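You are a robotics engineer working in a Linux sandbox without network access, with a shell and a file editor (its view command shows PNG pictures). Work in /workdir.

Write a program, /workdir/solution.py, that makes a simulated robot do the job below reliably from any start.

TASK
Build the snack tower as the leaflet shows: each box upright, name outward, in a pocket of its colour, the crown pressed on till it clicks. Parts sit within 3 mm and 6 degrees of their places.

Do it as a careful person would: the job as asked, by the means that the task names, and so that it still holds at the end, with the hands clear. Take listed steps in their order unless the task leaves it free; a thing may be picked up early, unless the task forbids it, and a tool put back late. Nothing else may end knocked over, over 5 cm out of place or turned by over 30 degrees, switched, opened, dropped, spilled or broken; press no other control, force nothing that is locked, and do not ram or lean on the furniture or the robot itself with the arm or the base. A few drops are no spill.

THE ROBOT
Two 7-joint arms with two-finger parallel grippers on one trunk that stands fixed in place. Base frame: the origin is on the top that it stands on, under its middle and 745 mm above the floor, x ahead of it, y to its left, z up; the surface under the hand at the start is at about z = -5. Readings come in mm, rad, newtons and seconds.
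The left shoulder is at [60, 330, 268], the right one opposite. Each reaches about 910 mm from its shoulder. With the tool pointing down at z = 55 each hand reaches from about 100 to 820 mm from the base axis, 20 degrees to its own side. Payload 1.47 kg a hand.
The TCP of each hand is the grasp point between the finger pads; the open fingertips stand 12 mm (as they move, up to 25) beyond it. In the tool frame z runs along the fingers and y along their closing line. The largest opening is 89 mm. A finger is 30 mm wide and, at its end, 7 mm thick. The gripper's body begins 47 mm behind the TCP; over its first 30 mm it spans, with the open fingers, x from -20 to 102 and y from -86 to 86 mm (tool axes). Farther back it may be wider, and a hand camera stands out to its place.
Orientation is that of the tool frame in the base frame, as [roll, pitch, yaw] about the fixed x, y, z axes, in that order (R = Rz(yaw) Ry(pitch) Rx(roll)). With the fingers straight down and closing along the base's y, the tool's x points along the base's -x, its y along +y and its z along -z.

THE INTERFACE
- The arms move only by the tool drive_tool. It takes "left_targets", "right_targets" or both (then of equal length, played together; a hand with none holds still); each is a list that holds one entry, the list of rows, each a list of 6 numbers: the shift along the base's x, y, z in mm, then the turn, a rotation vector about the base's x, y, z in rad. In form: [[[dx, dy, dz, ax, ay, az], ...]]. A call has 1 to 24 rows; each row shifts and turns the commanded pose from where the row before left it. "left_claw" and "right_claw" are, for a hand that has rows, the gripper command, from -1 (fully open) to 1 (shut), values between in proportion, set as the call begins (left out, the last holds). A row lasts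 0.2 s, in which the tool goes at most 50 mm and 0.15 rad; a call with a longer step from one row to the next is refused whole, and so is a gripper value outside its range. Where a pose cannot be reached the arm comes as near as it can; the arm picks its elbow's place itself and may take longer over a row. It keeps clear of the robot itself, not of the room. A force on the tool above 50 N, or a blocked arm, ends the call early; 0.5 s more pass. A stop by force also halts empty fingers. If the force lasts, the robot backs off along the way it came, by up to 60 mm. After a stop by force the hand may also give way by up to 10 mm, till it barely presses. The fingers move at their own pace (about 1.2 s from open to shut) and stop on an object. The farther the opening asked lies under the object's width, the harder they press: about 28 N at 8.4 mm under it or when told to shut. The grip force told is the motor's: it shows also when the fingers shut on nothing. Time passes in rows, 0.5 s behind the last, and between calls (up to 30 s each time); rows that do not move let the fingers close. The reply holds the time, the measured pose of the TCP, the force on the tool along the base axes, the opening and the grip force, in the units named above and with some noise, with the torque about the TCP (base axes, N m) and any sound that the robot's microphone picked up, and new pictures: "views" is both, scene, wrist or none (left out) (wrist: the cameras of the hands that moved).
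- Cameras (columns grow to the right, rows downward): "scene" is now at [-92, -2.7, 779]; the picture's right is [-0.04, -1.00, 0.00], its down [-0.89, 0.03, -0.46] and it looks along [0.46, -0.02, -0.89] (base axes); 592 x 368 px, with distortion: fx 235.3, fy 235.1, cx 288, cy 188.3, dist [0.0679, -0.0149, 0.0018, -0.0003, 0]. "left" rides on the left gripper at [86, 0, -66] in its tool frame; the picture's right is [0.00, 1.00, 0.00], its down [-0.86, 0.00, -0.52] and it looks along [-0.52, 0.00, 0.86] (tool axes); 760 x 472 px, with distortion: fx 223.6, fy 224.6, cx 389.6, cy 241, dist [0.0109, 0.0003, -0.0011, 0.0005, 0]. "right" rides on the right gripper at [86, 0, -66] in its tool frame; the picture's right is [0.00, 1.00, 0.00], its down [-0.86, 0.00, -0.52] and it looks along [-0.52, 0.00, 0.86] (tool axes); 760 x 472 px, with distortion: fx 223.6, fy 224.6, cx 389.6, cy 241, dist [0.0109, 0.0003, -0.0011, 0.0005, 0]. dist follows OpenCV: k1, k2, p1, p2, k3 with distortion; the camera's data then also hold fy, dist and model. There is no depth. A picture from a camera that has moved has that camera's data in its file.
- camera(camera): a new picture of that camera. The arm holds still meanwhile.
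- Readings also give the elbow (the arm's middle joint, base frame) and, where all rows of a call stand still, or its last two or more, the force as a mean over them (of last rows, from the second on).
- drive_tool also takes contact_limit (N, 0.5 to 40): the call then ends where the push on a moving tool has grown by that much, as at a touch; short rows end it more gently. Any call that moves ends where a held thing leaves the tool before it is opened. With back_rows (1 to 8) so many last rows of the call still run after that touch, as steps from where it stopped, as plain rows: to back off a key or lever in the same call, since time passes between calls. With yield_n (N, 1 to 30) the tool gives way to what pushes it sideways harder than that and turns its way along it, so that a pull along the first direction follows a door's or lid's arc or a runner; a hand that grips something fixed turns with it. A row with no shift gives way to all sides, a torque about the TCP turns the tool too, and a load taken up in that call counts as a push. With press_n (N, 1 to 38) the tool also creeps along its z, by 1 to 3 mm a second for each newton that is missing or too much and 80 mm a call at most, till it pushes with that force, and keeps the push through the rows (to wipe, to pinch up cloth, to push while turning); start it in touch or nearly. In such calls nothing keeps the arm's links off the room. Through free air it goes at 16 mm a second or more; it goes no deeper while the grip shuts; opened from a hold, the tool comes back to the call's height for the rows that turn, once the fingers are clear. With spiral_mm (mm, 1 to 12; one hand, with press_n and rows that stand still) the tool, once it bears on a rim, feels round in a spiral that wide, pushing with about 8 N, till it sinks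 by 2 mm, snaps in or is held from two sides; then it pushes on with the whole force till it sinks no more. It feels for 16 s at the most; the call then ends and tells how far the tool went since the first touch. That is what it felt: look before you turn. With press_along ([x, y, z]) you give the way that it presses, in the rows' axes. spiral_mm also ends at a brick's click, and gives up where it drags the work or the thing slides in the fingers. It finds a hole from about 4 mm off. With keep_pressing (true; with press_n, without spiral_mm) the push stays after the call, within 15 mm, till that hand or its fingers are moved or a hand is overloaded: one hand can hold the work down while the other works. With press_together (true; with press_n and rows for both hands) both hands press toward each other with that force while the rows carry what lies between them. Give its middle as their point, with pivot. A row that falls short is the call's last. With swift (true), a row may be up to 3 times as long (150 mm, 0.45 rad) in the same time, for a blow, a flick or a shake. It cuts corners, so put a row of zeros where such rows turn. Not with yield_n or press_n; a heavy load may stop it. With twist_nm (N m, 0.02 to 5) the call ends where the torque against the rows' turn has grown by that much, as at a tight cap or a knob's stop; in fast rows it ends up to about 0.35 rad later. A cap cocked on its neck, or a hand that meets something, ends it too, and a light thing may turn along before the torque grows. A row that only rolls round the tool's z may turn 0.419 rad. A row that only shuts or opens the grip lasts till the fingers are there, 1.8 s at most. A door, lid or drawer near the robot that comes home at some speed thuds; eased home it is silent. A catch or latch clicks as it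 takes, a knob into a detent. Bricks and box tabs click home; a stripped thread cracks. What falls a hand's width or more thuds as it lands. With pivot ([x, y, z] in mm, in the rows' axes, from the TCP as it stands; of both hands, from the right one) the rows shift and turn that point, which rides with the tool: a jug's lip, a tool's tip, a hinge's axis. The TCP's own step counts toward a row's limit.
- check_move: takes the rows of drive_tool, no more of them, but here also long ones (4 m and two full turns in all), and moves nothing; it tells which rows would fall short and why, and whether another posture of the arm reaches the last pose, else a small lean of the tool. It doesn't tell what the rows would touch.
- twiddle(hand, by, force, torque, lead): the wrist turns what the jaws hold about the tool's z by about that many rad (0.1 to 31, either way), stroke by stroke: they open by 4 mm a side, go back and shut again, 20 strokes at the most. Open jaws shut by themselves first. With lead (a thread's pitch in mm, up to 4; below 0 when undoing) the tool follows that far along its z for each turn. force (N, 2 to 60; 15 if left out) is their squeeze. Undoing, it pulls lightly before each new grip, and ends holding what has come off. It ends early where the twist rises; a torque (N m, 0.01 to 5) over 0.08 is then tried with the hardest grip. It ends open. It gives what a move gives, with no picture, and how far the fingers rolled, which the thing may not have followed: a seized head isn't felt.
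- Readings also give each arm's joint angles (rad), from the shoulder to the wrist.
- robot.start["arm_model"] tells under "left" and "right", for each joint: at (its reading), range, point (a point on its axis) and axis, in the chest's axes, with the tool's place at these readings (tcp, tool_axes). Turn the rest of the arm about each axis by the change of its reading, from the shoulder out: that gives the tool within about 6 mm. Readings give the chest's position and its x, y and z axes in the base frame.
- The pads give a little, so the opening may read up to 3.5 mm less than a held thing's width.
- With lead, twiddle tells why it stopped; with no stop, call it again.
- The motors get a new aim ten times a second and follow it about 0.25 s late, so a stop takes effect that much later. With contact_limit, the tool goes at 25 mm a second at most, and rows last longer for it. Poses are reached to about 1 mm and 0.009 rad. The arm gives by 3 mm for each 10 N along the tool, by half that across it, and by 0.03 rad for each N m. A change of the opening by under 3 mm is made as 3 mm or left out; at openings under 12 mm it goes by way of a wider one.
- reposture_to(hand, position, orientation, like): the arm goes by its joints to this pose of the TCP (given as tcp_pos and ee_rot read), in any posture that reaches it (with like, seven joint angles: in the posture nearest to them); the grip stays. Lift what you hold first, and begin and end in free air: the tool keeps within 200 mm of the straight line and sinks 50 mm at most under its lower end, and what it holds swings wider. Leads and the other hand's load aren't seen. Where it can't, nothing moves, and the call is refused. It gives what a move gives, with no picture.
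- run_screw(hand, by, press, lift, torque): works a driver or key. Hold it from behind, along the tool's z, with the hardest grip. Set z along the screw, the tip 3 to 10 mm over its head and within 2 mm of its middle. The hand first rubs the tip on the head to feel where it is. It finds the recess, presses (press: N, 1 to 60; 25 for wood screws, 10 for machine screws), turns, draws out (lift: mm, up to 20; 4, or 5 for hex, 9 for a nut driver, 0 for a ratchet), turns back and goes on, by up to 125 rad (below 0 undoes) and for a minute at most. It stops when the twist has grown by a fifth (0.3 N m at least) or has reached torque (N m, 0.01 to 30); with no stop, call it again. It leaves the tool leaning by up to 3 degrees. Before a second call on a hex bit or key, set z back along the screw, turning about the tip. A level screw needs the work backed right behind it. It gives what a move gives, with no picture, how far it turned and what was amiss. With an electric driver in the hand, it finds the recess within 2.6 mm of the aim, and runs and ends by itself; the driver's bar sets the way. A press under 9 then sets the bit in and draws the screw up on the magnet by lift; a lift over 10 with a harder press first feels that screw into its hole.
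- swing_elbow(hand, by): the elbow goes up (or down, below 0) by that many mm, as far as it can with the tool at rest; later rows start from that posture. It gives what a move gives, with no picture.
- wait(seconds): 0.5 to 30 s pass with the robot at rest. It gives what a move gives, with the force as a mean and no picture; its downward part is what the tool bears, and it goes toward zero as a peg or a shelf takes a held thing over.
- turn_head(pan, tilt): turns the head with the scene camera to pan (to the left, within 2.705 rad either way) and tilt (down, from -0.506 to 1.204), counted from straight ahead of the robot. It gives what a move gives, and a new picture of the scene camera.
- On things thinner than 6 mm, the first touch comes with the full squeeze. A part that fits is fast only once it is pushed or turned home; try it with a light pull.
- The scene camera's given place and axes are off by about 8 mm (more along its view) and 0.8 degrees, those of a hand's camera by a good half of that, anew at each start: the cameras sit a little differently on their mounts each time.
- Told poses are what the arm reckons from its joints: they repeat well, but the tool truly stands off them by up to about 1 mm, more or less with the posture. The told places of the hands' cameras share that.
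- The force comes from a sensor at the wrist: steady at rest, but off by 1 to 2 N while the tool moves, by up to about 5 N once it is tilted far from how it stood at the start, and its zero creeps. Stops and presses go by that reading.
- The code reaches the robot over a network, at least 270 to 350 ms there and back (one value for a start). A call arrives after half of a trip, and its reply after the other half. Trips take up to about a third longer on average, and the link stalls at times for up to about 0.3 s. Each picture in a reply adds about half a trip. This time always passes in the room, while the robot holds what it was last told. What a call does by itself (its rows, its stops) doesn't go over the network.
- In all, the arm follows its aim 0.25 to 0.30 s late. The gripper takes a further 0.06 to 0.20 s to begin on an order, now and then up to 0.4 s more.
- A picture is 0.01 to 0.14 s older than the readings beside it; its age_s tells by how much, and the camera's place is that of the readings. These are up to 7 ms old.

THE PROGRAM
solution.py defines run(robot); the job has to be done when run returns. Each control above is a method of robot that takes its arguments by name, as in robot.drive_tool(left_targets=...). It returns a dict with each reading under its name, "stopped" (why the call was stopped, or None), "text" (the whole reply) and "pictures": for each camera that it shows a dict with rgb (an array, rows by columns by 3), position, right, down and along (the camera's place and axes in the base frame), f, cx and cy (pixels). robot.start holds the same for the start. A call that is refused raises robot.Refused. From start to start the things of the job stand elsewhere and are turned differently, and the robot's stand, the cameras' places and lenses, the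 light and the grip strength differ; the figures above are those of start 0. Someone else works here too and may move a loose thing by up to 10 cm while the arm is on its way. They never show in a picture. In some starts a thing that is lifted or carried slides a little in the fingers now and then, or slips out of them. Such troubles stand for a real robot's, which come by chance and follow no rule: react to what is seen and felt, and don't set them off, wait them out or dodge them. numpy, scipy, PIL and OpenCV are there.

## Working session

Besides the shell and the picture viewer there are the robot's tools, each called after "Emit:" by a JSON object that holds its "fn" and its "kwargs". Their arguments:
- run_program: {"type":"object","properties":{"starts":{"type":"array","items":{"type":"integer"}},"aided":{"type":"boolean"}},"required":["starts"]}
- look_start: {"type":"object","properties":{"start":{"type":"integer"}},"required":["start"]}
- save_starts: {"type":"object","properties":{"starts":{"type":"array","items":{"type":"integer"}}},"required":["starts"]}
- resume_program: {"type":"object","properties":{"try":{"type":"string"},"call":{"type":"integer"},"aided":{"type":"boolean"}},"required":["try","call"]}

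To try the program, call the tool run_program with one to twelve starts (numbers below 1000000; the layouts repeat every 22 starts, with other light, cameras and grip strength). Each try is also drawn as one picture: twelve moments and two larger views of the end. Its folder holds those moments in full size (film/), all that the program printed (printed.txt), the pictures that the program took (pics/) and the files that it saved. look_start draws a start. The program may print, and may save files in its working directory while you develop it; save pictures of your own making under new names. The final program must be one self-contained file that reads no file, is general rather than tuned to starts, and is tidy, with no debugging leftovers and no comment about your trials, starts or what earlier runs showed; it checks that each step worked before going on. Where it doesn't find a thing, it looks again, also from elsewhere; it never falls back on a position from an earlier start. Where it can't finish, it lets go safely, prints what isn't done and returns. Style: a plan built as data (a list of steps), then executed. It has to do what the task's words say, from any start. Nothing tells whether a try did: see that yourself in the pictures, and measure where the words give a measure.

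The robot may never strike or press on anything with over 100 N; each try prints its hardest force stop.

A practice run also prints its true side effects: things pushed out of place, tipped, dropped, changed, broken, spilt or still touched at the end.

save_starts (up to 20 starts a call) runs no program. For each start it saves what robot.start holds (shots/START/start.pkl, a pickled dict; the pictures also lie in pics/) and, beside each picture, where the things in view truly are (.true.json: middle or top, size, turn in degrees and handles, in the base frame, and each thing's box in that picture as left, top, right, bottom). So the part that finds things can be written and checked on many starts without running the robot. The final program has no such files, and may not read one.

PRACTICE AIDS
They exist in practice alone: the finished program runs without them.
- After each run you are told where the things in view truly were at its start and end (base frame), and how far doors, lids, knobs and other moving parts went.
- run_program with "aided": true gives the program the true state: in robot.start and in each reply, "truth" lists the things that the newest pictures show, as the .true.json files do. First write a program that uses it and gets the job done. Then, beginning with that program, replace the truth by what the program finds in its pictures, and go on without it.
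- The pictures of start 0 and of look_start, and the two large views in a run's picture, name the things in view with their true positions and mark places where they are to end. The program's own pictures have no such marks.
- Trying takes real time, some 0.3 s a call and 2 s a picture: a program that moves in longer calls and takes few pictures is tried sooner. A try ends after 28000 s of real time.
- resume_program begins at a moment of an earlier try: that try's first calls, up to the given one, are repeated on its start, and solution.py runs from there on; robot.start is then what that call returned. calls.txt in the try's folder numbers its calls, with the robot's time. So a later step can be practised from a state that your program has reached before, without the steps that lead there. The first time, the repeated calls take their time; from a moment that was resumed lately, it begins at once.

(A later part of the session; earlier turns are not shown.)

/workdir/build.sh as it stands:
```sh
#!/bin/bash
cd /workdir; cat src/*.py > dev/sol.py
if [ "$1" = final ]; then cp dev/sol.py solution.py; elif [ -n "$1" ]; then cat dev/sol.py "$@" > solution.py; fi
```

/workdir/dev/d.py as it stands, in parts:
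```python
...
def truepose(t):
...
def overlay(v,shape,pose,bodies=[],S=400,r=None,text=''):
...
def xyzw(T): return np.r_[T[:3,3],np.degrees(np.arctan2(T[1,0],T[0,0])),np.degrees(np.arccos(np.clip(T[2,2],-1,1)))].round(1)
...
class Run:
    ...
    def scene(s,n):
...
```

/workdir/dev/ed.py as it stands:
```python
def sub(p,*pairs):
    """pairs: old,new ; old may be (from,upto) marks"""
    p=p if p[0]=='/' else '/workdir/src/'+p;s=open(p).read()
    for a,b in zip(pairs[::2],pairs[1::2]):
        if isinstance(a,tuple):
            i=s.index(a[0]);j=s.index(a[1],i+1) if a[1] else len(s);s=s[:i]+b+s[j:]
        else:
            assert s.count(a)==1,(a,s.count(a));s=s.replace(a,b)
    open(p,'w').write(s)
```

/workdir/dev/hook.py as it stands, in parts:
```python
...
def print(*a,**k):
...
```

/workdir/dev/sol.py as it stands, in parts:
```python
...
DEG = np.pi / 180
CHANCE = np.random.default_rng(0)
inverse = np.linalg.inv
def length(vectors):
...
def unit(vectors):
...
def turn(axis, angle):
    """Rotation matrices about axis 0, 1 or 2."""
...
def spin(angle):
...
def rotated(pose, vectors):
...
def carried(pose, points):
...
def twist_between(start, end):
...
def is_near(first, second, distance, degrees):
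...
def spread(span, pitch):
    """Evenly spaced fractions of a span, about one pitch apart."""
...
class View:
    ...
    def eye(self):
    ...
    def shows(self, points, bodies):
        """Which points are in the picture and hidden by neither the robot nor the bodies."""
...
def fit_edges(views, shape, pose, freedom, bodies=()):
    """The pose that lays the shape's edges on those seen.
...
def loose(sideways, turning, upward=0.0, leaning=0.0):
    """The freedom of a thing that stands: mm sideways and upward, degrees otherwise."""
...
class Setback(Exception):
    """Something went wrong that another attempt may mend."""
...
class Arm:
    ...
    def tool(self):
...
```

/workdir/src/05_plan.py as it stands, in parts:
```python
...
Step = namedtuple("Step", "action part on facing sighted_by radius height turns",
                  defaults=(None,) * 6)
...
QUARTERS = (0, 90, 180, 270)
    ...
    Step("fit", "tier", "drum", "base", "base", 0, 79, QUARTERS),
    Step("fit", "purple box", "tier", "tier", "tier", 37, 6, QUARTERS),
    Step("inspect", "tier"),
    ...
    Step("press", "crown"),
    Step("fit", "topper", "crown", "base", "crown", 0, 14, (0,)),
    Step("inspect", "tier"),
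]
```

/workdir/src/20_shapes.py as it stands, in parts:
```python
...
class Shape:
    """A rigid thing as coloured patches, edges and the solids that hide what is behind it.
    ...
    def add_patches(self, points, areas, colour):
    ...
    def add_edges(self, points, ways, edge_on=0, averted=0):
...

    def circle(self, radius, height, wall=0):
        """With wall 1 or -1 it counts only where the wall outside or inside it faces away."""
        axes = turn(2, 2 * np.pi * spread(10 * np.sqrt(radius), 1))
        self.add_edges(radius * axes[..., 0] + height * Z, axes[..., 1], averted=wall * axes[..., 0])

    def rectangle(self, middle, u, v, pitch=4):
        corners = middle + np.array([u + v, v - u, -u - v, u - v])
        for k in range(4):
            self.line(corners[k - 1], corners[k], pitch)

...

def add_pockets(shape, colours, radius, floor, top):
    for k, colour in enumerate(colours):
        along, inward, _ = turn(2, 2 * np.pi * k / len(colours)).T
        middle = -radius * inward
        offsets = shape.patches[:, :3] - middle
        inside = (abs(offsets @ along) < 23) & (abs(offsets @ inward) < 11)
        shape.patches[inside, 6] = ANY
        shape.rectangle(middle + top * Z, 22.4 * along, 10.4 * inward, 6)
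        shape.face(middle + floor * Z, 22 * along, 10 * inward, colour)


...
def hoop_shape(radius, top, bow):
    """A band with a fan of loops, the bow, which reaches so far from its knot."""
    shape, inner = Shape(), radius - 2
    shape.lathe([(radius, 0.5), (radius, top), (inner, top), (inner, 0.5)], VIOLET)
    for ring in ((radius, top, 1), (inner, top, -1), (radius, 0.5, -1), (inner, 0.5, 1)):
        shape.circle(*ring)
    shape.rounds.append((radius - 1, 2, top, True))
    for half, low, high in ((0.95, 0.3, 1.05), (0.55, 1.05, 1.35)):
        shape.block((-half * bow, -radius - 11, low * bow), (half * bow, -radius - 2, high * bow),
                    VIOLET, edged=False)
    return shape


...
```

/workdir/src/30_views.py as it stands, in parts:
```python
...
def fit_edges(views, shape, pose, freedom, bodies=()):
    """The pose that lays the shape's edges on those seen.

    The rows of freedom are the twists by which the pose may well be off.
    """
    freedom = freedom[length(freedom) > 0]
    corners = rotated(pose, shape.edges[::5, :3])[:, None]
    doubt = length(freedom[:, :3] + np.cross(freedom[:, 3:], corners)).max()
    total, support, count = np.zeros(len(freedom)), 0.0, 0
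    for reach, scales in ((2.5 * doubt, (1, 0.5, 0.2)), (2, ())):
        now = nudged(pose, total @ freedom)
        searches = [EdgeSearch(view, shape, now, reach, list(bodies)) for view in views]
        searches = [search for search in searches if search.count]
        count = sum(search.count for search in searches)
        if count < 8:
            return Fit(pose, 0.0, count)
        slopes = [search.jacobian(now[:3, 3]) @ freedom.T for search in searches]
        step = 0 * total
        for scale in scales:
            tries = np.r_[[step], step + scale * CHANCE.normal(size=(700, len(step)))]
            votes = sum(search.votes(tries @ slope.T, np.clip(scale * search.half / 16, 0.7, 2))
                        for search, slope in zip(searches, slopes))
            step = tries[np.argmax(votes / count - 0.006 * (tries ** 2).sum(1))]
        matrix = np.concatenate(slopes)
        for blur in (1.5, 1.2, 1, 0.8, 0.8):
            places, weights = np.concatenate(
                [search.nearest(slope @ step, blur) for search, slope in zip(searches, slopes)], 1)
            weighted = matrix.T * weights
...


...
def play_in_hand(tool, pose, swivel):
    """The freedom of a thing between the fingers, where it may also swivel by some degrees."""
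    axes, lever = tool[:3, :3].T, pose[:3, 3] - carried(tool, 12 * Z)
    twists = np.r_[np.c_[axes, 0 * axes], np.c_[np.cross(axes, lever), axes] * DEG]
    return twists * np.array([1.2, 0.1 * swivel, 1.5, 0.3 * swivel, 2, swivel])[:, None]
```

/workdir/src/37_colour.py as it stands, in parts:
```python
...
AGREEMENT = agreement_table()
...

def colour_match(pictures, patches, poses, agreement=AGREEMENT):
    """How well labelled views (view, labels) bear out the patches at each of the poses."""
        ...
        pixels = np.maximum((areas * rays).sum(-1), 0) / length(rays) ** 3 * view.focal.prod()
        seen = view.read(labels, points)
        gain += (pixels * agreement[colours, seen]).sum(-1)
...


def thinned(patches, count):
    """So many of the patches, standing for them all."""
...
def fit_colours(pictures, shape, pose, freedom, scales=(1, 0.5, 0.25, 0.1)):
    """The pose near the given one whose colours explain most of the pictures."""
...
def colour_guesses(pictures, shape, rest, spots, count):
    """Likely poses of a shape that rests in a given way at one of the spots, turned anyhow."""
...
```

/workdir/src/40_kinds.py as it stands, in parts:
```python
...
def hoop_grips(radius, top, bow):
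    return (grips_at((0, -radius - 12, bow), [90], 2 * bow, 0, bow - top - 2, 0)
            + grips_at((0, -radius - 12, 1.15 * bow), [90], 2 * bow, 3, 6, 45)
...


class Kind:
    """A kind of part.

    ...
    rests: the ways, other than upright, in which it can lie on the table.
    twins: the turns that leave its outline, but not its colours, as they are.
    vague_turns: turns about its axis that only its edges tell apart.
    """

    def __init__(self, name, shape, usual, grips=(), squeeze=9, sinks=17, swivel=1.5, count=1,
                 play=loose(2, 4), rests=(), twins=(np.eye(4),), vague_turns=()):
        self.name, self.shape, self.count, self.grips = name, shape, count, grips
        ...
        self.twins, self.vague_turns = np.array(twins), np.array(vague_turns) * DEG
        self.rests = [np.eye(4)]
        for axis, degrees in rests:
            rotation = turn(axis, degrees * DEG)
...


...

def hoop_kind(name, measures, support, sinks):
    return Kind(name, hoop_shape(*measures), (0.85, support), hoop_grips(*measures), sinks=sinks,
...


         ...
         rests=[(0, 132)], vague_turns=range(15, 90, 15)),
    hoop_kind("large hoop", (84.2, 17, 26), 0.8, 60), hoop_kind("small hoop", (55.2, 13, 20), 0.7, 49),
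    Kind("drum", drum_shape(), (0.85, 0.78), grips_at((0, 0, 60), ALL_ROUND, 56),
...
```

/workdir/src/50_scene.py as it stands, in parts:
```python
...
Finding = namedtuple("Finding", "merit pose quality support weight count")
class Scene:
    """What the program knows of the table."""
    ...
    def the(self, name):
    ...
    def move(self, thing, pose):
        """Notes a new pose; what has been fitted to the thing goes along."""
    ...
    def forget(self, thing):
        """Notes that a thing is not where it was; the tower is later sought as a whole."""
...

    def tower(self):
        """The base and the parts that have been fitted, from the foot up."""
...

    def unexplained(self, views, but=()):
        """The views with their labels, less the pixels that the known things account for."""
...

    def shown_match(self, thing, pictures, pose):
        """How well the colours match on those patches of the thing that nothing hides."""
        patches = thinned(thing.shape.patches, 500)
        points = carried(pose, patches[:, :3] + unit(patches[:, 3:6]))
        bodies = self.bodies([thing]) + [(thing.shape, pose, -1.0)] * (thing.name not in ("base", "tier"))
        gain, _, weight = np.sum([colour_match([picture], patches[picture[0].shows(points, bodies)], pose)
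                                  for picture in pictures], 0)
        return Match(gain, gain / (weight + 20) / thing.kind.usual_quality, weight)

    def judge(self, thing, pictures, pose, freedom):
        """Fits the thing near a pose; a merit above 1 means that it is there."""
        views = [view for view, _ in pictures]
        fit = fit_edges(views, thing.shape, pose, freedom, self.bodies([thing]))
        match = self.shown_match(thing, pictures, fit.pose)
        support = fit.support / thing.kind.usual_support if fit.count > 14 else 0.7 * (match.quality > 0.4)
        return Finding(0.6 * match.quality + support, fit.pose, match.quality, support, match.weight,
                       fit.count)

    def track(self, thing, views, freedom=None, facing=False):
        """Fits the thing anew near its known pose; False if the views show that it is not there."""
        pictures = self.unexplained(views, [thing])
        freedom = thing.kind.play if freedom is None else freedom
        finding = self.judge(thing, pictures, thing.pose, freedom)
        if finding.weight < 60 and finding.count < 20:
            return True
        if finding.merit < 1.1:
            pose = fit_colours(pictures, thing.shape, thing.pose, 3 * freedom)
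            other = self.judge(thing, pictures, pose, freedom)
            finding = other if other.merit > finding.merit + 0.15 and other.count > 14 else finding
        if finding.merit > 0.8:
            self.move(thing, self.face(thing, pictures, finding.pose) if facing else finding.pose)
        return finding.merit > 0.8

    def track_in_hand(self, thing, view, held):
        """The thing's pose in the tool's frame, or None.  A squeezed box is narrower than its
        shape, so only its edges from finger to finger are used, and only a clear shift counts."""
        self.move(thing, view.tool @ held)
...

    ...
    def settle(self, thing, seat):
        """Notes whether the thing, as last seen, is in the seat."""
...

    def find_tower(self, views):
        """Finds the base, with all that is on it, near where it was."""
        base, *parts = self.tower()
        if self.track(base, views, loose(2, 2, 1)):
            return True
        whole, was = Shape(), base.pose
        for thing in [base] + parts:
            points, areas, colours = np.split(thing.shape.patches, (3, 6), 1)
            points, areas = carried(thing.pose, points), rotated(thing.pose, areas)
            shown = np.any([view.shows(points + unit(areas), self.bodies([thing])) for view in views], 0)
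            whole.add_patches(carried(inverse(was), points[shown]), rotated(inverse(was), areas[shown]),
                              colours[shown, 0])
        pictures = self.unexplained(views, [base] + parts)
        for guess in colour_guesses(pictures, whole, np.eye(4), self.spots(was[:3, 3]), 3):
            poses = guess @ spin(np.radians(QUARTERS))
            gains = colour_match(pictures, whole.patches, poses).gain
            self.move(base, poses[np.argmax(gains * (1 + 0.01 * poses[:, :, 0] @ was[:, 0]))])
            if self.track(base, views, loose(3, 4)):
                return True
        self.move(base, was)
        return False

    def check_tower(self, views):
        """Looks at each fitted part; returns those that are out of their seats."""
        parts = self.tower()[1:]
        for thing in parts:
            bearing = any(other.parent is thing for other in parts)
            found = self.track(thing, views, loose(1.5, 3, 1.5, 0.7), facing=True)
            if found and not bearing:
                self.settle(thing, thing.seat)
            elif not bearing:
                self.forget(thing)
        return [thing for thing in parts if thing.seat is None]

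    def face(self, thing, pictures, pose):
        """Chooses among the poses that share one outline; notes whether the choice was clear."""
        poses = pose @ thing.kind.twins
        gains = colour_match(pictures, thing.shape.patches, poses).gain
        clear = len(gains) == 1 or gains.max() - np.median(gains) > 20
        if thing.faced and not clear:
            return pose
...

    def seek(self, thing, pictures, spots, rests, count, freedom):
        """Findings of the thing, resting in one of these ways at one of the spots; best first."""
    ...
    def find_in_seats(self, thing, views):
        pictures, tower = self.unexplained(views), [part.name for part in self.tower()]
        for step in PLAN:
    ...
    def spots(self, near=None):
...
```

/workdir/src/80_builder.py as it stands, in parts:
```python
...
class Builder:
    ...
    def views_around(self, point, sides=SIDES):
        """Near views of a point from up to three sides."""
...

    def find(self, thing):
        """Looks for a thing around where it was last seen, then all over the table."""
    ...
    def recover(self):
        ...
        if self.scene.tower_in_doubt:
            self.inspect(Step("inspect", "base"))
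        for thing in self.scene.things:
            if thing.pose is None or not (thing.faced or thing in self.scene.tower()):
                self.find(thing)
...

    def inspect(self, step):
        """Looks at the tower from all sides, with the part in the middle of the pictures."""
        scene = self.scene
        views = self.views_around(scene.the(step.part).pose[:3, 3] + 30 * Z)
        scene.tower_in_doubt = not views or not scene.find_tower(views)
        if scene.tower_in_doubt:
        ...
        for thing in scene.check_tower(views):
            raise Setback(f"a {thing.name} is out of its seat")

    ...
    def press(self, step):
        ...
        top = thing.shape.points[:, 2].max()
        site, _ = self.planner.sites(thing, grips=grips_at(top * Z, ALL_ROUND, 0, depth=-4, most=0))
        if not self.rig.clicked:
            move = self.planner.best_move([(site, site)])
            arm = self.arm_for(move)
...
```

```bash
cd /workdir/dev; cat > e1.py <<'E'
from ed import sub
sub('20_shapes.py',
'''def add_pockets(''','''class Assembly(Shape):
    """Parts that have been fitted together, as one shape in the frame of the first."""

    def __init__(self, parts):
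        super().__init__()
        self.members = [(part.shape, inverse(parts[0].pose) @ part.pose) for part in parts]
        for shape, pose in self.members:
            self.add_patches(carried(pose, shape.patches[:, :3]),
                             rotated(pose, shape.patches[:, 3:6]), shape.patches[:, 6])
            self.add_edges(carried(pose, shape.edges[:, :3]),
                           *(rotated(pose, shape.edges[:, k:k + 3]) for k in (3, 6, 9)))

    def hides(self, points, eye, grown):
        return np.any([shape.hides(carried(inverse(pose), points), carried(inverse(pose), eye), grown)
                       for shape, pose in self.members], 0)


def add_pockets(''')
sub('37_colour.py',
('def colour_match(','        seen = view.read'),'''def colour_match(pictures, patches, poses, agreement=AGREEMENT, bodies=None):
    """How well labelled views (view, labels) bear out the patches at each of the poses.

    If bodies are given, the patches that they hide are left out.
    """
    points, areas = carried(poses, patches[:, :3]), rotated(poses, patches[:, 3:6])
    colours = patches[:, 6].astype(int)
    gain, most = np.zeros((2,) + poses.shape[:-2])
    for view, labels in pictures:
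        rays = view.eye[:3, 3] - points
        pixels = np.maximum((areas * rays).sum(-1), 0) / length(rays) ** 3 * view.focal.prod()
        if bodies is not None:
            pixels[pixels > 0] *= view.shows((points + unit(areas))[pixels > 0], bodies)
''')
sub('40_kinds.py',
'''    twins: the turns that leave its outline, but not its colours, as they are.
''','''    twins: the turns that leave its outline, but not its colours, as they are.
    plain_radius: within this radius, its colours are the same for all twins.
''',
'''play=loose(2, 4), rests=(), twins=(np.eye(4),), vague_turns=()):''','''play=loose(2, 4), rests=(), twins=(np.eye(4),), plain_radius=0, vague_turns=()):''',
'''        self.rests = [np.eye(4)]
''','''        self.telling_patches = shape.patches[length(shape.patches[:, :2]) >= plain_radius]
        self.rests = [np.eye(4)]
''',
('def hoop_kind','\n\nALL_ROUND'),'''def hoop_kind(name, radius, bow, sinks):
    return Kind(name, hoop_shape(radius, 17.8, bow), (0.75, 0.8), hoop_grips(radius, 17.8, bow),
                sinks=sinks, play=loose(2, 0), twins=spin(np.arange(0, 360, 1.5) * DEG),
                plain_radius=radius + 1)
''',
'''hoop_kind("large hoop", (84.2, 17, 26), 0.8, 60), hoop_kind("small hoop", (55.2, 13, 20), 0.7, 49),''','''hoop_kind("large hoop", 84.2, 26, 60), hoop_kind("small hoop", 55.7, 19.5, 49),''',
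'''2 * bow, 0, bow - top - 2, 0)''','''2 * bow, 0, 0.27 * bow, 0)''')
sub('50_scene.py',
('    def tower(self)','    def unexplained'),'''    def family(self, thing):
        """The thing and all that has been fitted to it."""
        return [thing] + [part for other in self.things if other.parent is thing
                          for part in self.family(other)]

    def outline(self, thing):
        family = self.family(thing)
        return Assembly(family) if family[1:] else thing.shape

''',
('    def shown_match','    def track_in_hand'),'''    def shown_match(self, thing, pictures, pose):
        """How well the colours match on those patches of the thing that nothing hides."""
        shape, bodies = self.outline(thing), self.bodies(self.family(thing))
        alone = shape is thing.shape
        if not (alone and thing.name in ("base", "tier")):
            bodies.append((shape, pose, -1.0))
        match = colour_match(pictures, thinned(shape.patches, 500 if alone else 3000), pose,
                             bodies=bodies)
        return match._replace(quality=match.quality / (thing.kind.usual_quality if alone else 0.8))

    def judge(self, thing, pictures, pose, freedom):
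        """Fits the thing near a pose; a merit above 1 means that it is there."""
        views = [view for view, _ in pictures]
        fit = fit_edges(views, self.outline(thing), pose, freedom, self.bodies(self.family(thing)))
        match = self.shown_match(thing, pictures, fit.pose)
        support = fit.support / thing.kind.usual_support if fit.count > 14 else 0.7 * (match.quality > 0.4)
        return Finding(0.6 * match.quality + support, fit.pose, match.quality, support, match.weight,
                       fit.count)

    def track(self, thing, views, freedom=None, facing=False):
        """Fits the thing anew near its known pose; False if the views show that it is not there."""
        pictures = [(view, view.labels) for view in views]
        freedom = thing.kind.play if freedom is None else freedom
        finding = self.judge(thing, pictures, thing.pose, freedom)
        if finding.weight < 60 and finding.count < 20:
            return True
        if finding.merit < 1.1 and finding.support < 0.9:
            pose = fit_colours(self.unexplained(views, self.family(thing)), self.outline(thing),
                               thing.pose, 3 * freedom)
            other = self.judge(thing, pictures, pose, freedom)
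            finding = other if other.merit > finding.merit + 0.15 and other.count > 14 else finding
        if finding.merit > 0.8:
            self.move(thing, self.face(thing, pictures, finding.pose) if facing else finding.pose)
        return finding.merit > 0.8

''',
('    def find_tower','    def seek'),'''    def find_tower(self, views):
        """Finds the base, with all that is on it, near where it was."""
        base = self.the("base")
        if self.track(base, views, loose(2, 2, 1)):
            return True
        skin, whole, was = Shape(), self.outline(base), base.pose
        points = carried(was, whole.patches[:, :3] + unit(whole.patches[:, 3:6]))
        bodies = self.bodies([base])
        skin.patches = whole.patches[np.any([view.shows(points, bodies) for view in views], 0)]
        pictures = self.unexplained(views, self.family(base))
        for guess in colour_guesses(pictures, skin, np.eye(4), self.spots(was[:3, 3]), 3):
            poses = guess @ spin(np.radians(QUARTERS))
            gains = colour_match(pictures, skin.patches, poses).gain
            self.move(base, poses[np.argmax(gains * (1 + 0.01 * poses[:, :, 0] @ was[:, 0]))])
            if self.track(base, views, loose(3, 4)):
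                return True
        self.move(base, was)
        return False

    def check_seats(self, under, views):
        """Looks at a part and those fitted to it; returns the ones that are out of their seats."""
        parts = [thing for thing in self.family(under) if thing.seat and under in (thing, thing.parent)]
        for thing in parts:
            found = self.track(thing, views, loose(1.5, 3, 1.5, 0.7), len(thing.kind.twins) == 2)
            if not found:
                self.forget(thing)
            elif not self.family(thing)[1:]:
                self.settle(thing, thing.seat)
        return [thing for thing in parts if thing.seat is None]

    def face(self, thing, pictures, pose):
        """Chooses among the poses that share one outline; notes whether the choice was clear."""
        poses = pose @ thing.kind.twins
        gains = colour_match(pictures, thing.kind.telling_patches, poses,
                             bodies=self.bodies([thing])).gain
        clear = len(gains) == 1 or gains.max() - max(np.median(gains), 0) > 20
        if thing.faced and not clear:
            return pose
        thing.faced = clear
        return poses[gains.argmax()]

''',
'''[part.name for part in self.tower()]''','''[part.name for part in self.family(self.the("base"))]''')
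sub('80_builder.py',
'''not (thing.faced or thing in self.scene.tower())''','''not (thing.faced or thing.seat or thing.name == "base")''',
'''            self.inspect(Step("inspect", "base"))
''','''            self.view_tower(self.scene.the("base"))
''',
'''    def find(self, thing):''','''    def view_tower(self, part):
        """Finds the tower anew in views from all sides of one of its parts."""
        views = self.views_around(part.pose[:3, 3] + 30 * Z)
        self.scene.tower_in_doubt = not views or not self.scene.find_tower(views)
        if self.scene.tower_in_doubt:
            raise Setback("the tower is not to be seen")
        return views

    def find(self, thing):''',
('    def inspect(','            raise Setback(f"a {thing.name} is out'),'''    def inspect(self, step):
        """Checks that a part, and those fitted to it, are in their seats."""
        part = self.scene.the(step.part)
        for thing in self.scene.check_seats(part, self.view_tower(part)):
''')
sub('05_plan.py','''0, 14, (0,)),
    Step("inspect", "tier"),''','''0, 14, (0,)),
    Step("inspect", "crown"),''')
E
python3 e1.py && cd .. && ./build.sh && cd dev && cat > t22.py <<'E'
# replay tracks of base / tier / hoops with the present code
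from d import *
J=[];_j=Scene.judge
def j2(s,*a):r=_j(s,*a);J.append(r);return r
Scene.judge=j2
def tw(a,b):t=twist_between(a,b);return np.r_[t[:3],t[3:]/DEG].round(1)
np.set_printoptions(precision=1)
for name,upto in [a.split(':') for a in sys.argv[1:]]:
  R=Run('018_start'+name);rows={}
  for n in range(22,min(len(R.V),int(upto))):
    for (i,a,b) in R.V[n].get('tracked',[]):
      if i>3:continue
      sc=R.scene(n);t=sc.things[i];by=R.V[n]['by'];st=R.V[n]['state']['arms'][R.V[n]['side']]
      if by=='view_from':continue
      v=R.view(n)
      if st['load'] is not None:sc.move(sc.things[st['load']],v.tool@st['held'])
      J.clear();t0=time.time()
      if st['load']==i:ok=sc.track_in_hand(t,v,st['held']) is not None
      else:
        sc.move(t,a);ok=sc.track(t,[v],loose(1,1,1) if i<2 and by!='approach' else None,by=='approach' and t.seat is None)
      f=max(J,key=lambda f:f.merit)
      if i>1 or f.merit<1.25 or not is_near(a,t.pose,1.5,1):print(name,n,by,t.name,len(sc.family(t)),ok,'m%.2f q%.2f s%.2f w%d n%d'%(f.merit,f.quality,f.support,f.weight,f.count),tw(a,t.pose),'%.1fs'%(time.time()-t0))
      if i<2:rows.setdefault(i,[]).append(np.r_[f.quality,f.support,tw(b,t.pose)])
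  for i,r in rows.items():print('  ',i,len(r),np.mean(r,0).round(2).tolist(),np.std(r,0).round(2).tolist())
E
(OMP_NUM_THREADS=1 python3 t22.py 11:128 1:135 3:100 > /tmp/o1 2>&1 &  OMP_NUM_THREADS=1 python3 t22.py 15:110 6:110 > /tmp/o2 2>&1; wait); cat /tmp/o1 /tmp/o2
```

```text
11 84 approach large hoop 1 True m1.77 q1.14 s1.09 w3378 n160 [ 0.5 -0.1  0.   0.   0.   1.5] 0.2s
11 85 approach large hoop 1 True m1.86 q1.18 s1.15 w4766 n87 [-0.5 -0.1  0.   0.   0.   0. ] 0.2s
11 86 sight large hoop 1 True m1.67 q0.97 s1.09 w3913 n44 [-2.5  0.4 -7.5 -0.6  4.2  0.5] 0.1s
11 87 sight large hoop 1 True m1.51 q0.76 s1.05 w4814 n43 [-0.1 -0.4 -0.3 -0.1  0.3 -0.2] 0.1s
11 88 let_go large hoop 1 True m1.45 q0.85 s0.94 w1719 n36 [-0.8  0.6  0.   0.   0.   0. ] 0.1s
11 95 sight tier 1 True m1.76 q1.23 s1.02 w8892 n171 [-0.2 -0.3 -3.2 -0.2  0.1 -4.2] 0.1s
11 109 sight tier 3 True m1.71 q1.10 s1.05 w2011 n264 [ 0.2  0.6 -1.8  0.   0.  -0.4] 0.1s
11 111 let_go tier 3 True m1.61 q1.07 s0.97 w2579 n363 [-0.4  0.9 -1.8  0.   0.  -0.3] 0.1s
11 116 let_go tier 4 True m1.55 q0.96 s0.97 w2937 n348 [-0.3  0.4 -1.6  0.   0.  -0.5] 0.1s
11 120 approach small hoop 1 True m1.63 q0.75 s1.18 w2870 n148 [ 0.2 -0.8  0.   0.   0.   1.5] 0.1s
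11 121 approach small hoop 1 True m1.57 q1.05 s0.94 w8092 n126 [0.9 0.4 0.  0.  0.  0. ] 0.1s
11 122 sight small hoop 1 True m1.28 q1.13 s0.60 w11418 n118 [-1.6 -1.6 -8.8 -0.9  5.4 -1.2] 0.1s
11 123 sight small hoop 1 True m1.20 q0.95 s0.62 w11631 n119 [-1.8 -0.1 -6.8 -0.7  3.9  0.1] 0.1s
11 124 let_go small hoop 1 True m1.34 q0.51 s1.03 w1234 n41 [1.2 0.  0.  0.  0.  0. ] 0.1s
   0 33 [1.01, 1.01, 0.05, -0.07, -0.06, 0.0, 0.0, 0.0] [0.14, 0.06, 0.23, 0.16, 0.23, 0.0, 0.0, 0.14]
   1 20 [1.05, 1.04, 0.01, 0.06, -0.45, 0.0, 0.0, -0.1] [0.28, 0.09, 0.09, 0.18, 0.69, 0.0, 0.0, 0.23]
1 69 approach large hoop 1 True m1.66 q1.06 s1.03 w2995 n168 [-0.5  0.2  0.   0.   0.  -1.5] 0.2s
1 70 approach large hoop 1 True m1.82 q1.11 s1.16 w4800 n94 [0.4 0.1 0.  0.  0.  0. ] 0.2s
1 71 sight large hoop 1 True m1.61 q0.91 s1.06 w4427 n28 [-0.1 -0.1 -1.1  0.3  0.  -0.1] 0.1s
1 72 sight large hoop 1 True m1.51 q0.51 s1.20 w4084 n26 [ 0.  -0.  -0.2  0.   0.   0. ] 0.1s
1 73 let_go large hoop 1 True m1.44 q0.85 s0.93 w1663 n28 [-1.5  1.   0.   0.   0.   0. ] 0.1s
1 91 approach large hoop 1 True m1.23 q0.46 s0.96 w669 n42 [0.1 0.7 0.  0.  0.  0. ] 0.1s
1 92 approach large hoop 1 True m1.51 q0.77 s1.04 w1767 n19 [-0.1 -0.5  0.   0.   0.   0. ] 0.1s
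1 93 let_go large hoop 1 True m1.39 q0.55 s1.06 w731 n24 [-1.6 -1.6  0.   0.   0.   0. ] 0.1s
1 96 approach large hoop 1 False m0.97 q0.45 s0.70 w607 n12 [0. 0. 0. 0. 0. 0.] 0.1s
1 103 approach large hoop 1 True m1.04 q0.58 s0.69 w649 n27 [2.4 0.6 0.  0.  0.  0. ] 0.1s
1 104 approach large hoop 1 True m1.11 q0.69 s0.70 w1827 n12 [-0.2 -0.3  0.   0.   0.   0. ] 0.1s
1 109 approach large hoop 1 False m0.23 q0.38 s0.00 w710 n10 [0. 0. 0. 0. 0. 0.] 0.1s
1 110 approach large hoop 1 True m1.06 q0.60 s0.70 w1545 n6 [0. 0. 0. 0. 0. 0.] 0.1s
1 111 let_go large hoop 1 False m0.68 q-0.23 s0.82 w1005 n48 [0. 0. 0. 0. 0. 0.] 0.1s
1 130 approach large hoop 1 True m1.21 q0.55 s0.88 w722 n25 [0.3 0.2 0.  0.  0.  0. ] 0.1s
1 131 approach large hoop 1 True m1.05 q0.58 s0.70 w1367 n12 [-0.1 -0.1  0.   0.   0.   0. ] 0.1s
1 132 let_go large hoop 1 True m1.17 q0.45 s0.90 w806 n23 [ 0.9 -1.9  0.   0.   0.   0. ] 0.1s
   0 46 [0.96, 1.0, -0.15, -0.01, -0.1, 0.0, 0.0, 0.01] [0.12, 0.05, 0.33, 0.14, 0.24, 0.0, 0.0, 0.12]
3 23 sight base 1 True m1.81 q1.22 s1.08 w9657 n250 [ 0.4  1.   2.4  0.   0.  -0.1] 0.1s
3 32 approach tier 1 True m1.44 q0.62 s1.07 w1420 n136 [ 1.  -1.4  0.   0.   0.  -0.3] 0.1s
3 39 sight base 4 True m1.70 q1.05 s1.07 w6135 n620 [-1.4 -0.1 -0.7  0.   0.  -0.1] 0.1s
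3 59 sight base 8 True m1.58 q0.95 s1.00 w9096 n742 [-0.9  0.3 -1.4  0.   0.   0.1] 0.1s
3 64 sight base 9 True m1.53 q0.86 s1.01 w10983 n852 [ 1.4 -0.4  1.3  0.   0.  -0.2] 0.1s
3 70 approach large hoop 1 True m1.64 q1.20 s0.92 w3684 n179 [-0.5  1.1  0.   0.   0.   0. ] 0.2s
3 71 approach large hoop 1 True m1.58 q1.22 s0.84 w6697 n157 [-0.5  0.2  0.   0.   0.  -1.5] 0.2s
3 72 sight large hoop 1 True m1.83 q1.27 s1.07 w6397 n122 [-0.1 -0.3  1.7  0.1  0.1 -0.1] 0.1s
3 73 sight large hoop 1 True m1.79 q1.23 s1.06 w7032 n122 [-0.1  0.  -0.3  0.  -0.2  0. ] 0.1s
3 74 let_go large hoop 1 True m1.29 q0.85 s0.78 w3476 n179 [ 2.7 -2.   0.   0.   0.   0. ] 0.1s
3 75 approach large hoop 1 True m1.76 q1.15 s1.07 w2729 n146 [-4.9  0.3  0.   0.   0.   1.5] 0.2s
3 76 approach large hoop 1 True m1.76 q1.10 s1.10 w2728 n150 [-0.1  0.   0.   0.   0.   0. ] 0.2s
3 77 approach large hoop 1 True m1.73 q1.11 s1.06 w4378 n75 [-0.1 -0.2  0.   0.   0.  -1.5] 0.1s
3 78 sight large hoop 1 True m1.21 q0.85 s0.70 w3309 n1 [0. 0. 0. 0. 0. 0.] 0.1s
3 79 sight large hoop 1 True m1.21 q0.85 s0.70 w2950 n1 [0. 0. 0. 0. 0. 0.] 0.1s
3 80 let_go base 10 True m1.44 q0.81 s0.96 w10403 n798 [ 1.4 -0.2 -1.   0.   0.  -0. ] 0.1s
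3 80 let_go large hoop 1 True m1.38 q0.88 s0.85 w1280 n58 [-2.1 -3.1  0.   0.   0.   0. ] 0.1s
3 84 approach large hoop 1 True m1.41 q0.87 s0.89 w1416 n29 [-1.5 -3.7  0.   0.   0.   0. ] 0.1s
3 85 approach large hoop 1 True m1.22 q0.86 s0.70 w2974 n10 [-0.9  2.   0.   0.   0.   0. ] 0.1s
3 86 let_go large hoop 1 True m1.36 q0.99 s0.76 w1577 n57 [ 0.  -1.3  0.   0.   0.   0. ] 0.1s
3 90 approach tier 1 True m1.87 q1.44 s1.01 w3629 n247 [-1.4  0.7  0.   0.   0.   0.3] 0.1s
3 91 approach tier 1 True m1.20 q0.84 s0.69 w6566 n225 [-0.   0.3  0.   0.   0.  -0.1] 0.1s
3 92 sight tier 1 True m1.63 q0.99 s1.04 w8494 n170 [ 0.4  1.3  2.7 -0.  -0.1 -0. ] 0.1s
3 94 let_go base 11 True m1.24 q0.57 s0.90 w3540 n340 [ 0.6 -0.8 -0.3  0.   0.  -0.5] 0.1s
3 98 sight tier 1 True m1.13 q0.16 s1.04 w1976 n80 [-0.1  0.4  0.1  0.   0.   0.2] 0.1s
   0 35 [1.01, 1.01, 0.2, -0.1, -0.02, 0.0, 0.0, -0.11] [0.17, 0.07, 0.41, 0.16, 0.39, 0.0, 0.0, 0.15]
   1 9 [1.0, 1.03, 0.0, 0.0, 0.0, 0.0, 0.0, 0.0] [0.41, 0.13, 0.0, 0.0, 0.0, 0.0, 0.0, 0.0]
15 70 approach large hoop 1 True m1.68 q1.11 s1.02 w3195 n162 [-0.3 -0.1  0.   0.   0.   1.5] 0.2s
15 71 approach large hoop 1 True m1.69 q1.12 s1.02 w4720 n93 [ 1.9  0.2  0.   0.   0.  -3. ] 0.2s
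15 72 sight large hoop 1 True m1.76 q1.13 s1.08 w4893 n50 [-5.2  0.3 -9.9 -2.   7.7  0.7] 0.1s
15 73 sight large hoop 1 True m1.64 q0.86 s1.13 w5101 n48 [-0.1  1.7 -0.2  0.2  0.1  0.9] 0.1s
15 74 let_go large hoop 1 True m1.43 q1.06 s0.79 w1895 n65 [0.9 0.2 0.  0.  0.  0. ] 0.1s
15 82 sight base 11 False m0.79 q0.54 s0.46 w6809 n277 [0. 0. 0. 0. 0. 0.] 0.1s
15 83 let_go base 11 True m0.86 q0.49 s0.57 w3944 n343 [ 0.6 -0.1  0.7  0.   0.   0.3] 0.1s
15 83 let_go tier 1 True m2.12 q1.61 s1.15 w3869 n248 [-0.5 -0.4 -0.3  0.   0.   4.4] 0.1s
   0 34 [0.99, 0.97, 0.0, 0.01, 0.05, 0.0, 0.0, 0.22] [0.2, 0.13, 0.17, 0.1, 0.25, 0.0, 0.0, 1.2]
   1 19 [1.09, 1.05, -0.05, -0.04, -0.28, 0.0, 0.0, -0.02] [0.46, 0.08, 0.09, 0.12, 0.41, 0.0, 0.0, 0.15]
6 72 approach large hoop 1 True m1.83 q1.22 s1.10 w3355 n167 [0.1 0.2 0.  0.  0.  0. ] 0.2s
6 73 approach large hoop 1 True m1.89 q1.16 s1.19 w5451 n103 [-0.1 -0.6  0.   0.   0.   0. ] 0.2s
6 74 sight large hoop 1 True m1.83 q1.20 s1.11 w4536 n54 [-0.1 -0.  -0.2  0.1  0.2  0. ] 0.1s
6 75 sight large hoop 1 True m1.88 q1.24 s1.14 w4184 n50 [-0.2  0.4 -0.1  0.2 -0.1 -0.2] 0.1s
6 76 let_go large hoop 1 True m1.80 q1.19 s1.09 w3282 n167 [ 0.5 -0.6  0.   0.   0.   0. ] 0.1s
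6 77 approach large hoop 1 True m1.70 q1.13 s1.02 w3378 n164 [0.7 0.5 0.  0.  0.  1.5] 0.2s
6 78 approach large hoop 1 True m1.80 q1.15 s1.11 w5460 n94 [ 0.4  0.3  0.   0.   0.  -1.5] 0.1s
6 79 sight large hoop 1 True m1.76 q0.94 s1.19 w5440 n28 [ 0.1  1.1  0.   0.2 -0.1  0.6] 0.1s
6 80 sight large hoop 1 True m1.64 q0.82 s1.15 w4628 n26 [ 0.1 -0.1 -0.4 -0.1  0.1 -0. ] 0.1s
6 81 let_go large hoop 1 True m1.39 q0.80 s0.91 w1709 n38 [-2.5 -0.6  0.   0.   0.   0. ] 0.1s
6 85 approach large hoop 1 True m1.39 q0.96 s0.81 w1817 n33 [ 1.7 -1.5  0.   0.   0.   0. ] 0.1s
6 86 approach large hoop 1 True m1.31 q1.02 s0.70 w3237 n11 [-0.4  0.1  0.   0.   0.   0. ] 0.1s
6 87 let_go large hoop 1 True m1.35 q0.97 s0.76 w1727 n62 [0.4 1.1 0.  0.  0.  0. ] 0.1s
6 96 let_go tier 1 True m1.99 q1.41 s1.14 w3911 n244 [-1.2 -0.1 -1.   0.   0.   0.1] 0.1s
   0 35 [1.05, 1.01, 0.02, -0.05, -0.07, 0.0, 0.0, 0.04] [0.12, 0.07, 0.39, 0.14, 0.33, 0.0, 0.0, 0.1]
   1 13 [1.15, 1.08, -0.03, 0.02, -0.18, 0.0, 0.0, -0.05] [0.46, 0.06, 0.11, 0.06, 0.31, 0.0, 0.0, 0.13]
```

```bash
cd /workdir/dev; cat > t23.py <<'E'
from d import *
ims=[]
for name,ns in (('11',(121,122,123,86)),('15',(72,)),('3',(72,74,80))):
  R=Run('018_start'+name)
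  for n in ns:
    for (i,a,b) in R.V[n].get('tracked',[]):
      if i not in(2,3):continue
      sc=R.scene(n);t=sc.things[i];st=R.V[n]['state']['arms'][R.V[n]['side']];v=R.view(n)
      if st['load']==i:
        h=st['held']
        for k in range(3):h=sc.track_in_hand(t,v,h);print(n,xyzw(t.pose))
      else:sc.move(t,a);sc.track(t,[v]);print(n,xyzw(t.pose))
      print([ (xyzw(truepose(x)),x['tilt']) for x in R.V[n]['truth'] if 'hoop' in x['name']])
      ims.append(overlay(v,t.shape,t.pose,sc.bodies([t]),400,text=name+' '+str(n)))
R=Run('018_start11');print([(x['name'][:8],x['foot_top_z']) for x in R.V[127]['truth']])
cv2.imwrite('/tmp/a.png',np.vstack([np.hstack(ims[i:i+4]) for i in range(0,len(ims),4)]))
E
OMP_NUM_THREADS=1 python3 t23.py
```

```text
121 [ 537.2 -296.8   -2.1  -77.9    0. ]
[(array([335.1,  -8.8,  28. , -79. ,   0. ]), 0)]
122 [332.6 -10.6 215.4 -80.8   5.4]
122 [332.3 -10.9 214.9 -81.1   5.9]
122 [332.3 -10.9 214.9 -81.2   5.9]
[(array([335.1,  -8.8,  28. , -79. ,   0. ]), 0)]
123 [332.3  -9.  157.1 -79.6   4.1]
123 [332.3  -9.  157.1 -79.7   4.2]
123 [332.3  -9.  157.1 -79.8   4.1]
[(array([335.1,  -8.8,  28. , -79. ,   0. ]), 0)]
86 [331.9  -8.8 135.1 -79.1   4.1]
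86 [331.8  -8.8 135.3 -79.1   4.2]
86 [331.7  -8.9 135.4 -79.2   4.2]
[(array([333.1,  -7.8, 129. , -79. ,   0. ]), 5)]
72 [327.1 -88.7 123.7 -79.4   7.9]
72 [327.  -88.2 123.7 -79.1   8. ]
72 [327.  -87.9 123.7 -78.9   8. ]
[(array([330.1, -86.8, 111. , -79. ,   0. ]), 8)]
72 [319.9  98.1 106.2 135.1   0.1]
72 [319.7  98.1 106.4 135.1   0. ]
72 [319.7  98.  106.5 135.1   0. ]
[(array([318.8,  97.5, 104. , 137. ,   0. ]), 0)]
74 [322.9  96.1 -11.  135.    0. ]
[(array([318.8,  96.5, -10. , 137. ,   0. ]), 0)]
80 [ 269.6 -116.7   21.3  -99.9    0. ]
[(array([ 270.1, -116.2,   20. , -101. ,    0. ]), 0)]
[('tower ba', [-2.0, 29.0]), ('tower dr', [12.0, 108.0]), ('upper ti', [91.0, 173.0]), ('wafer sn', [12.0, 87.0]), ('cracker ', [12.0, 87.0]), ('wafer sn', [12.0, 87.0]), ('cracker ', [12.0, 87.0]), ('wafer sn', [12.0, 87.0]), ('cracker ', [12.0, 87.0]), ('wafer sn', [12.0, 87.0]), ('cracker ', [12.0, 87.0]), ('coconut ', [96.0, 158.0]), ('coconut ', [96.0, 158.0]), ('coconut ', [96.0, 158.0]), ('coconut ', [96.0, 158.0]), ('large ri', [28.0, 66.0])]
```

View /tmp/a.png

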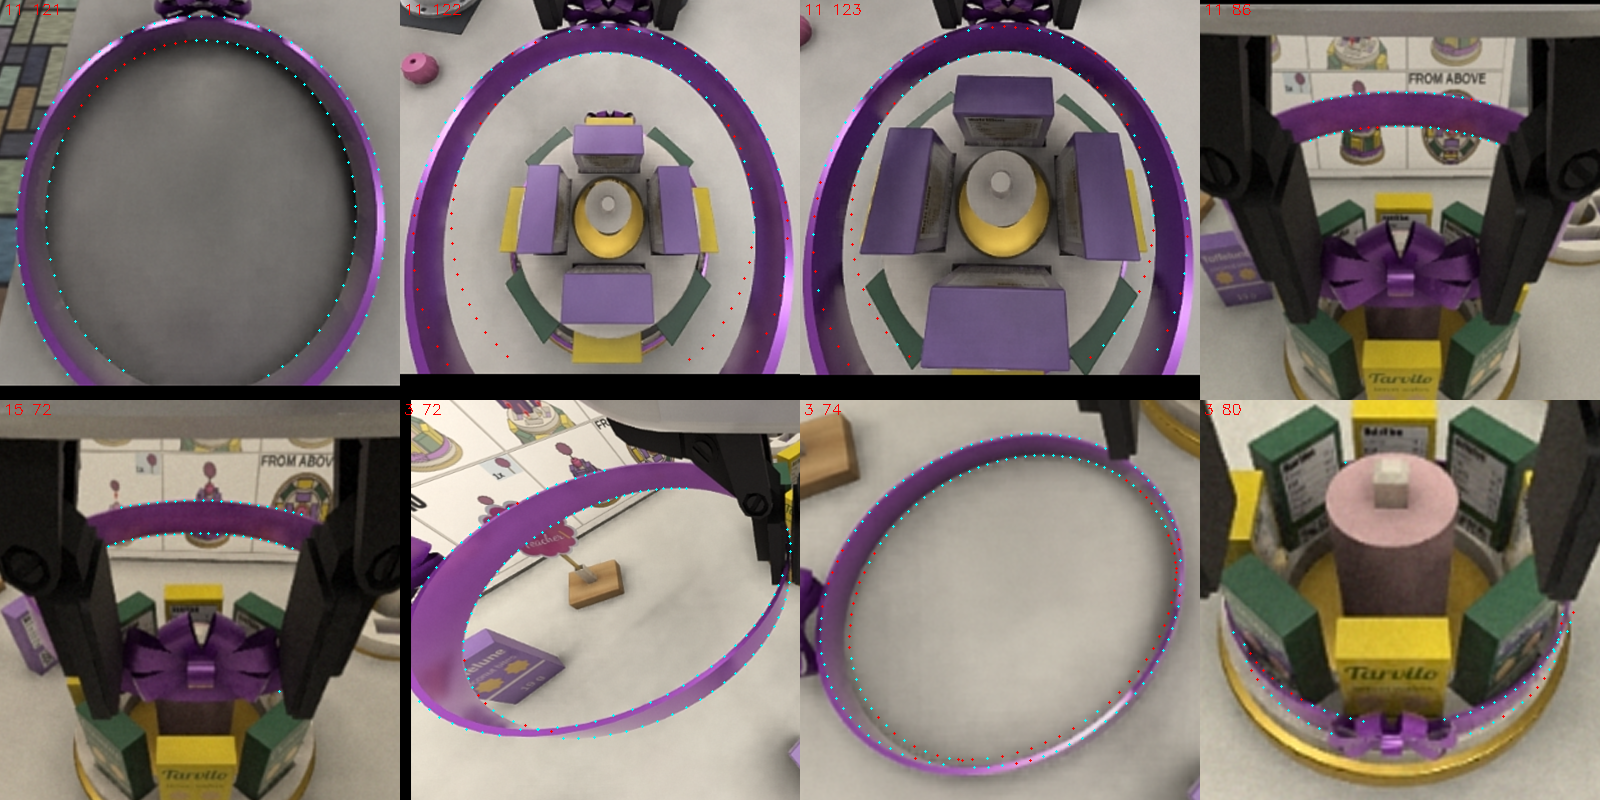

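```bash
cd /workdir/dev; cat > e2.py <<'E'
from ed import sub
sub('20_shapes.py',
('    def circle(','    def rectangle'),'''    def circle(self, radius, height, wall=0, grazing=0.0):
        """With wall 1 or -1 it counts only where the wall outside or inside it faces away,
        or is seen from above at less than the grazing angle."""
        axes = turn(2, 2 * np.pi * spread(10 * np.sqrt(radius), 1))
        self.add_edges(radius * axes[..., 0] + height * Z, axes[..., 1],
                       averted=wall * axes[..., 0] - grazing * Z)

''',
'''((radius, top, 1), (inner, top, -1), (radius, 0.5, -1), (inner, 0.5, 1))''','''((radius, top, 1, 0.4), (inner, top, -1, 0.4), (radius, 0.5, -1), (inner, 0.5, 1))''')
sub('30_views.py',
'''(1, 0.5, 0.2)), (2, ())''','''(1, 0.6, 0.3, 0.15)), (2, ())''',
('        step = 0 * total','        for blur in'),'''        best = 0 * total[None]
        for scale in scales:
            tries = np.r_[best, CHANCE.normal(CHANCE.choice(best, 700), scale)]
            votes = sum(search.votes(tries @ slope.T, np.clip(scale * search.half / 16, 0.7, 3))
                        for search, slope in zip(searches, slopes))
            best = tries[np.argsort(0.006 * (tries ** 2).sum(1) - votes / count)[:8]]
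        step, matrix = best[0], np.concatenate(slopes)
''',
'''carried(tool, 12 * Z)''','''carried(tool, 15 * Z)''',
'''0.3 * swivel, 2, swivel])''','''0.3 * swivel, 3, swivel])''')
sub('05_plan.py','37, 6, QUARTERS','37, 5, QUARTERS')
E
python3 e2.py && cd .. && ./build.sh && cd dev && OMP_NUM_THREADS=1 python3 t23.py | head -28
```

```text
121 [ 537.2 -296.8   -2.1  -77.9    0. ]
[(array([335.1,  -8.8,  28. , -79. ,   0. ]), 0)]
122 [332.9 -10.5 215.4 -80.8   6. ]
122 [332.5 -10.8 214.8 -81.    6.4]
122 [332.5 -10.8 214.8 -81.1   6.3]
[(array([335.1,  -8.8,  28. , -79. ,   0. ]), 0)]
123 [332.4  -9.  157.2 -79.7   4.4]
123 [332.3  -9.  157.1 -79.7   4.3]
123 [332.3  -9.  157.1 -79.8   4.2]
[(array([335.1,  -8.8,  28. , -79. ,   0. ]), 0)]
86 [332.1  -8.7 135.1 -79.1   4.2]
86 [332.1  -8.7 135.2 -79.1   4.3]
86 [331.9  -8.9 135.4 -79.2   4.3]
[(array([333.1,  -7.8, 129. , -79. ,   0. ]), 5)]
72 [325.8 -85.  122.9 -77.    7.2]
72 [326.1 -84.7 122.8 -76.8   7.3]
72 [326.3 -84.6 122.7 -76.8   7.3]
[(array([330.1, -86.8, 111. , -79. ,   0. ]), 8)]
72 [319.9  98.1 106.2 135.1   0.1]
72 [319.8  98.1 106.3 135.1   0. ]
72 [319.7  98.  106.4 135.1   0. ]
[(array([318.8,  97.5, 104. , 137. ,   0. ]), 0)]
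74 [322.6  96.2 -11.  135.    0. ]
[(array([318.8,  96.5, -10. , 137. ,   0. ]), 0)]
80 [ 269.6 -116.5   21.3  -99.9    0. ]
[(array([ 270.1, -116.2,   20. , -101. ,    0. ]), 0)]
[('tower ba', [-2.0, 29.0]), ('tower dr', [12.0, 108.0]), ('upper ti', [91.0, 173.0]), ('wafer sn', [12.0, 87.0]), ('cracker ', [12.0, 87.0]), ('wafer sn', [12.0, 87.0]), ('cracker ', [12.0, 87.0]), ('wafer sn', [12.0, 87.0]), ('cracker ', [12.0, 87.0]), ('wafer sn', [12.0, 87.0]), ('cracker ', [12.0, 87.0]), ('coconut ', [96.0, 158.0]), ('coconut ', [96.0, 158.0]), ('coconut ', [96.0, 158.0]), ('coconut ', [96.0, 158.0]), ('large ri', [28.0, 66.0])]
```

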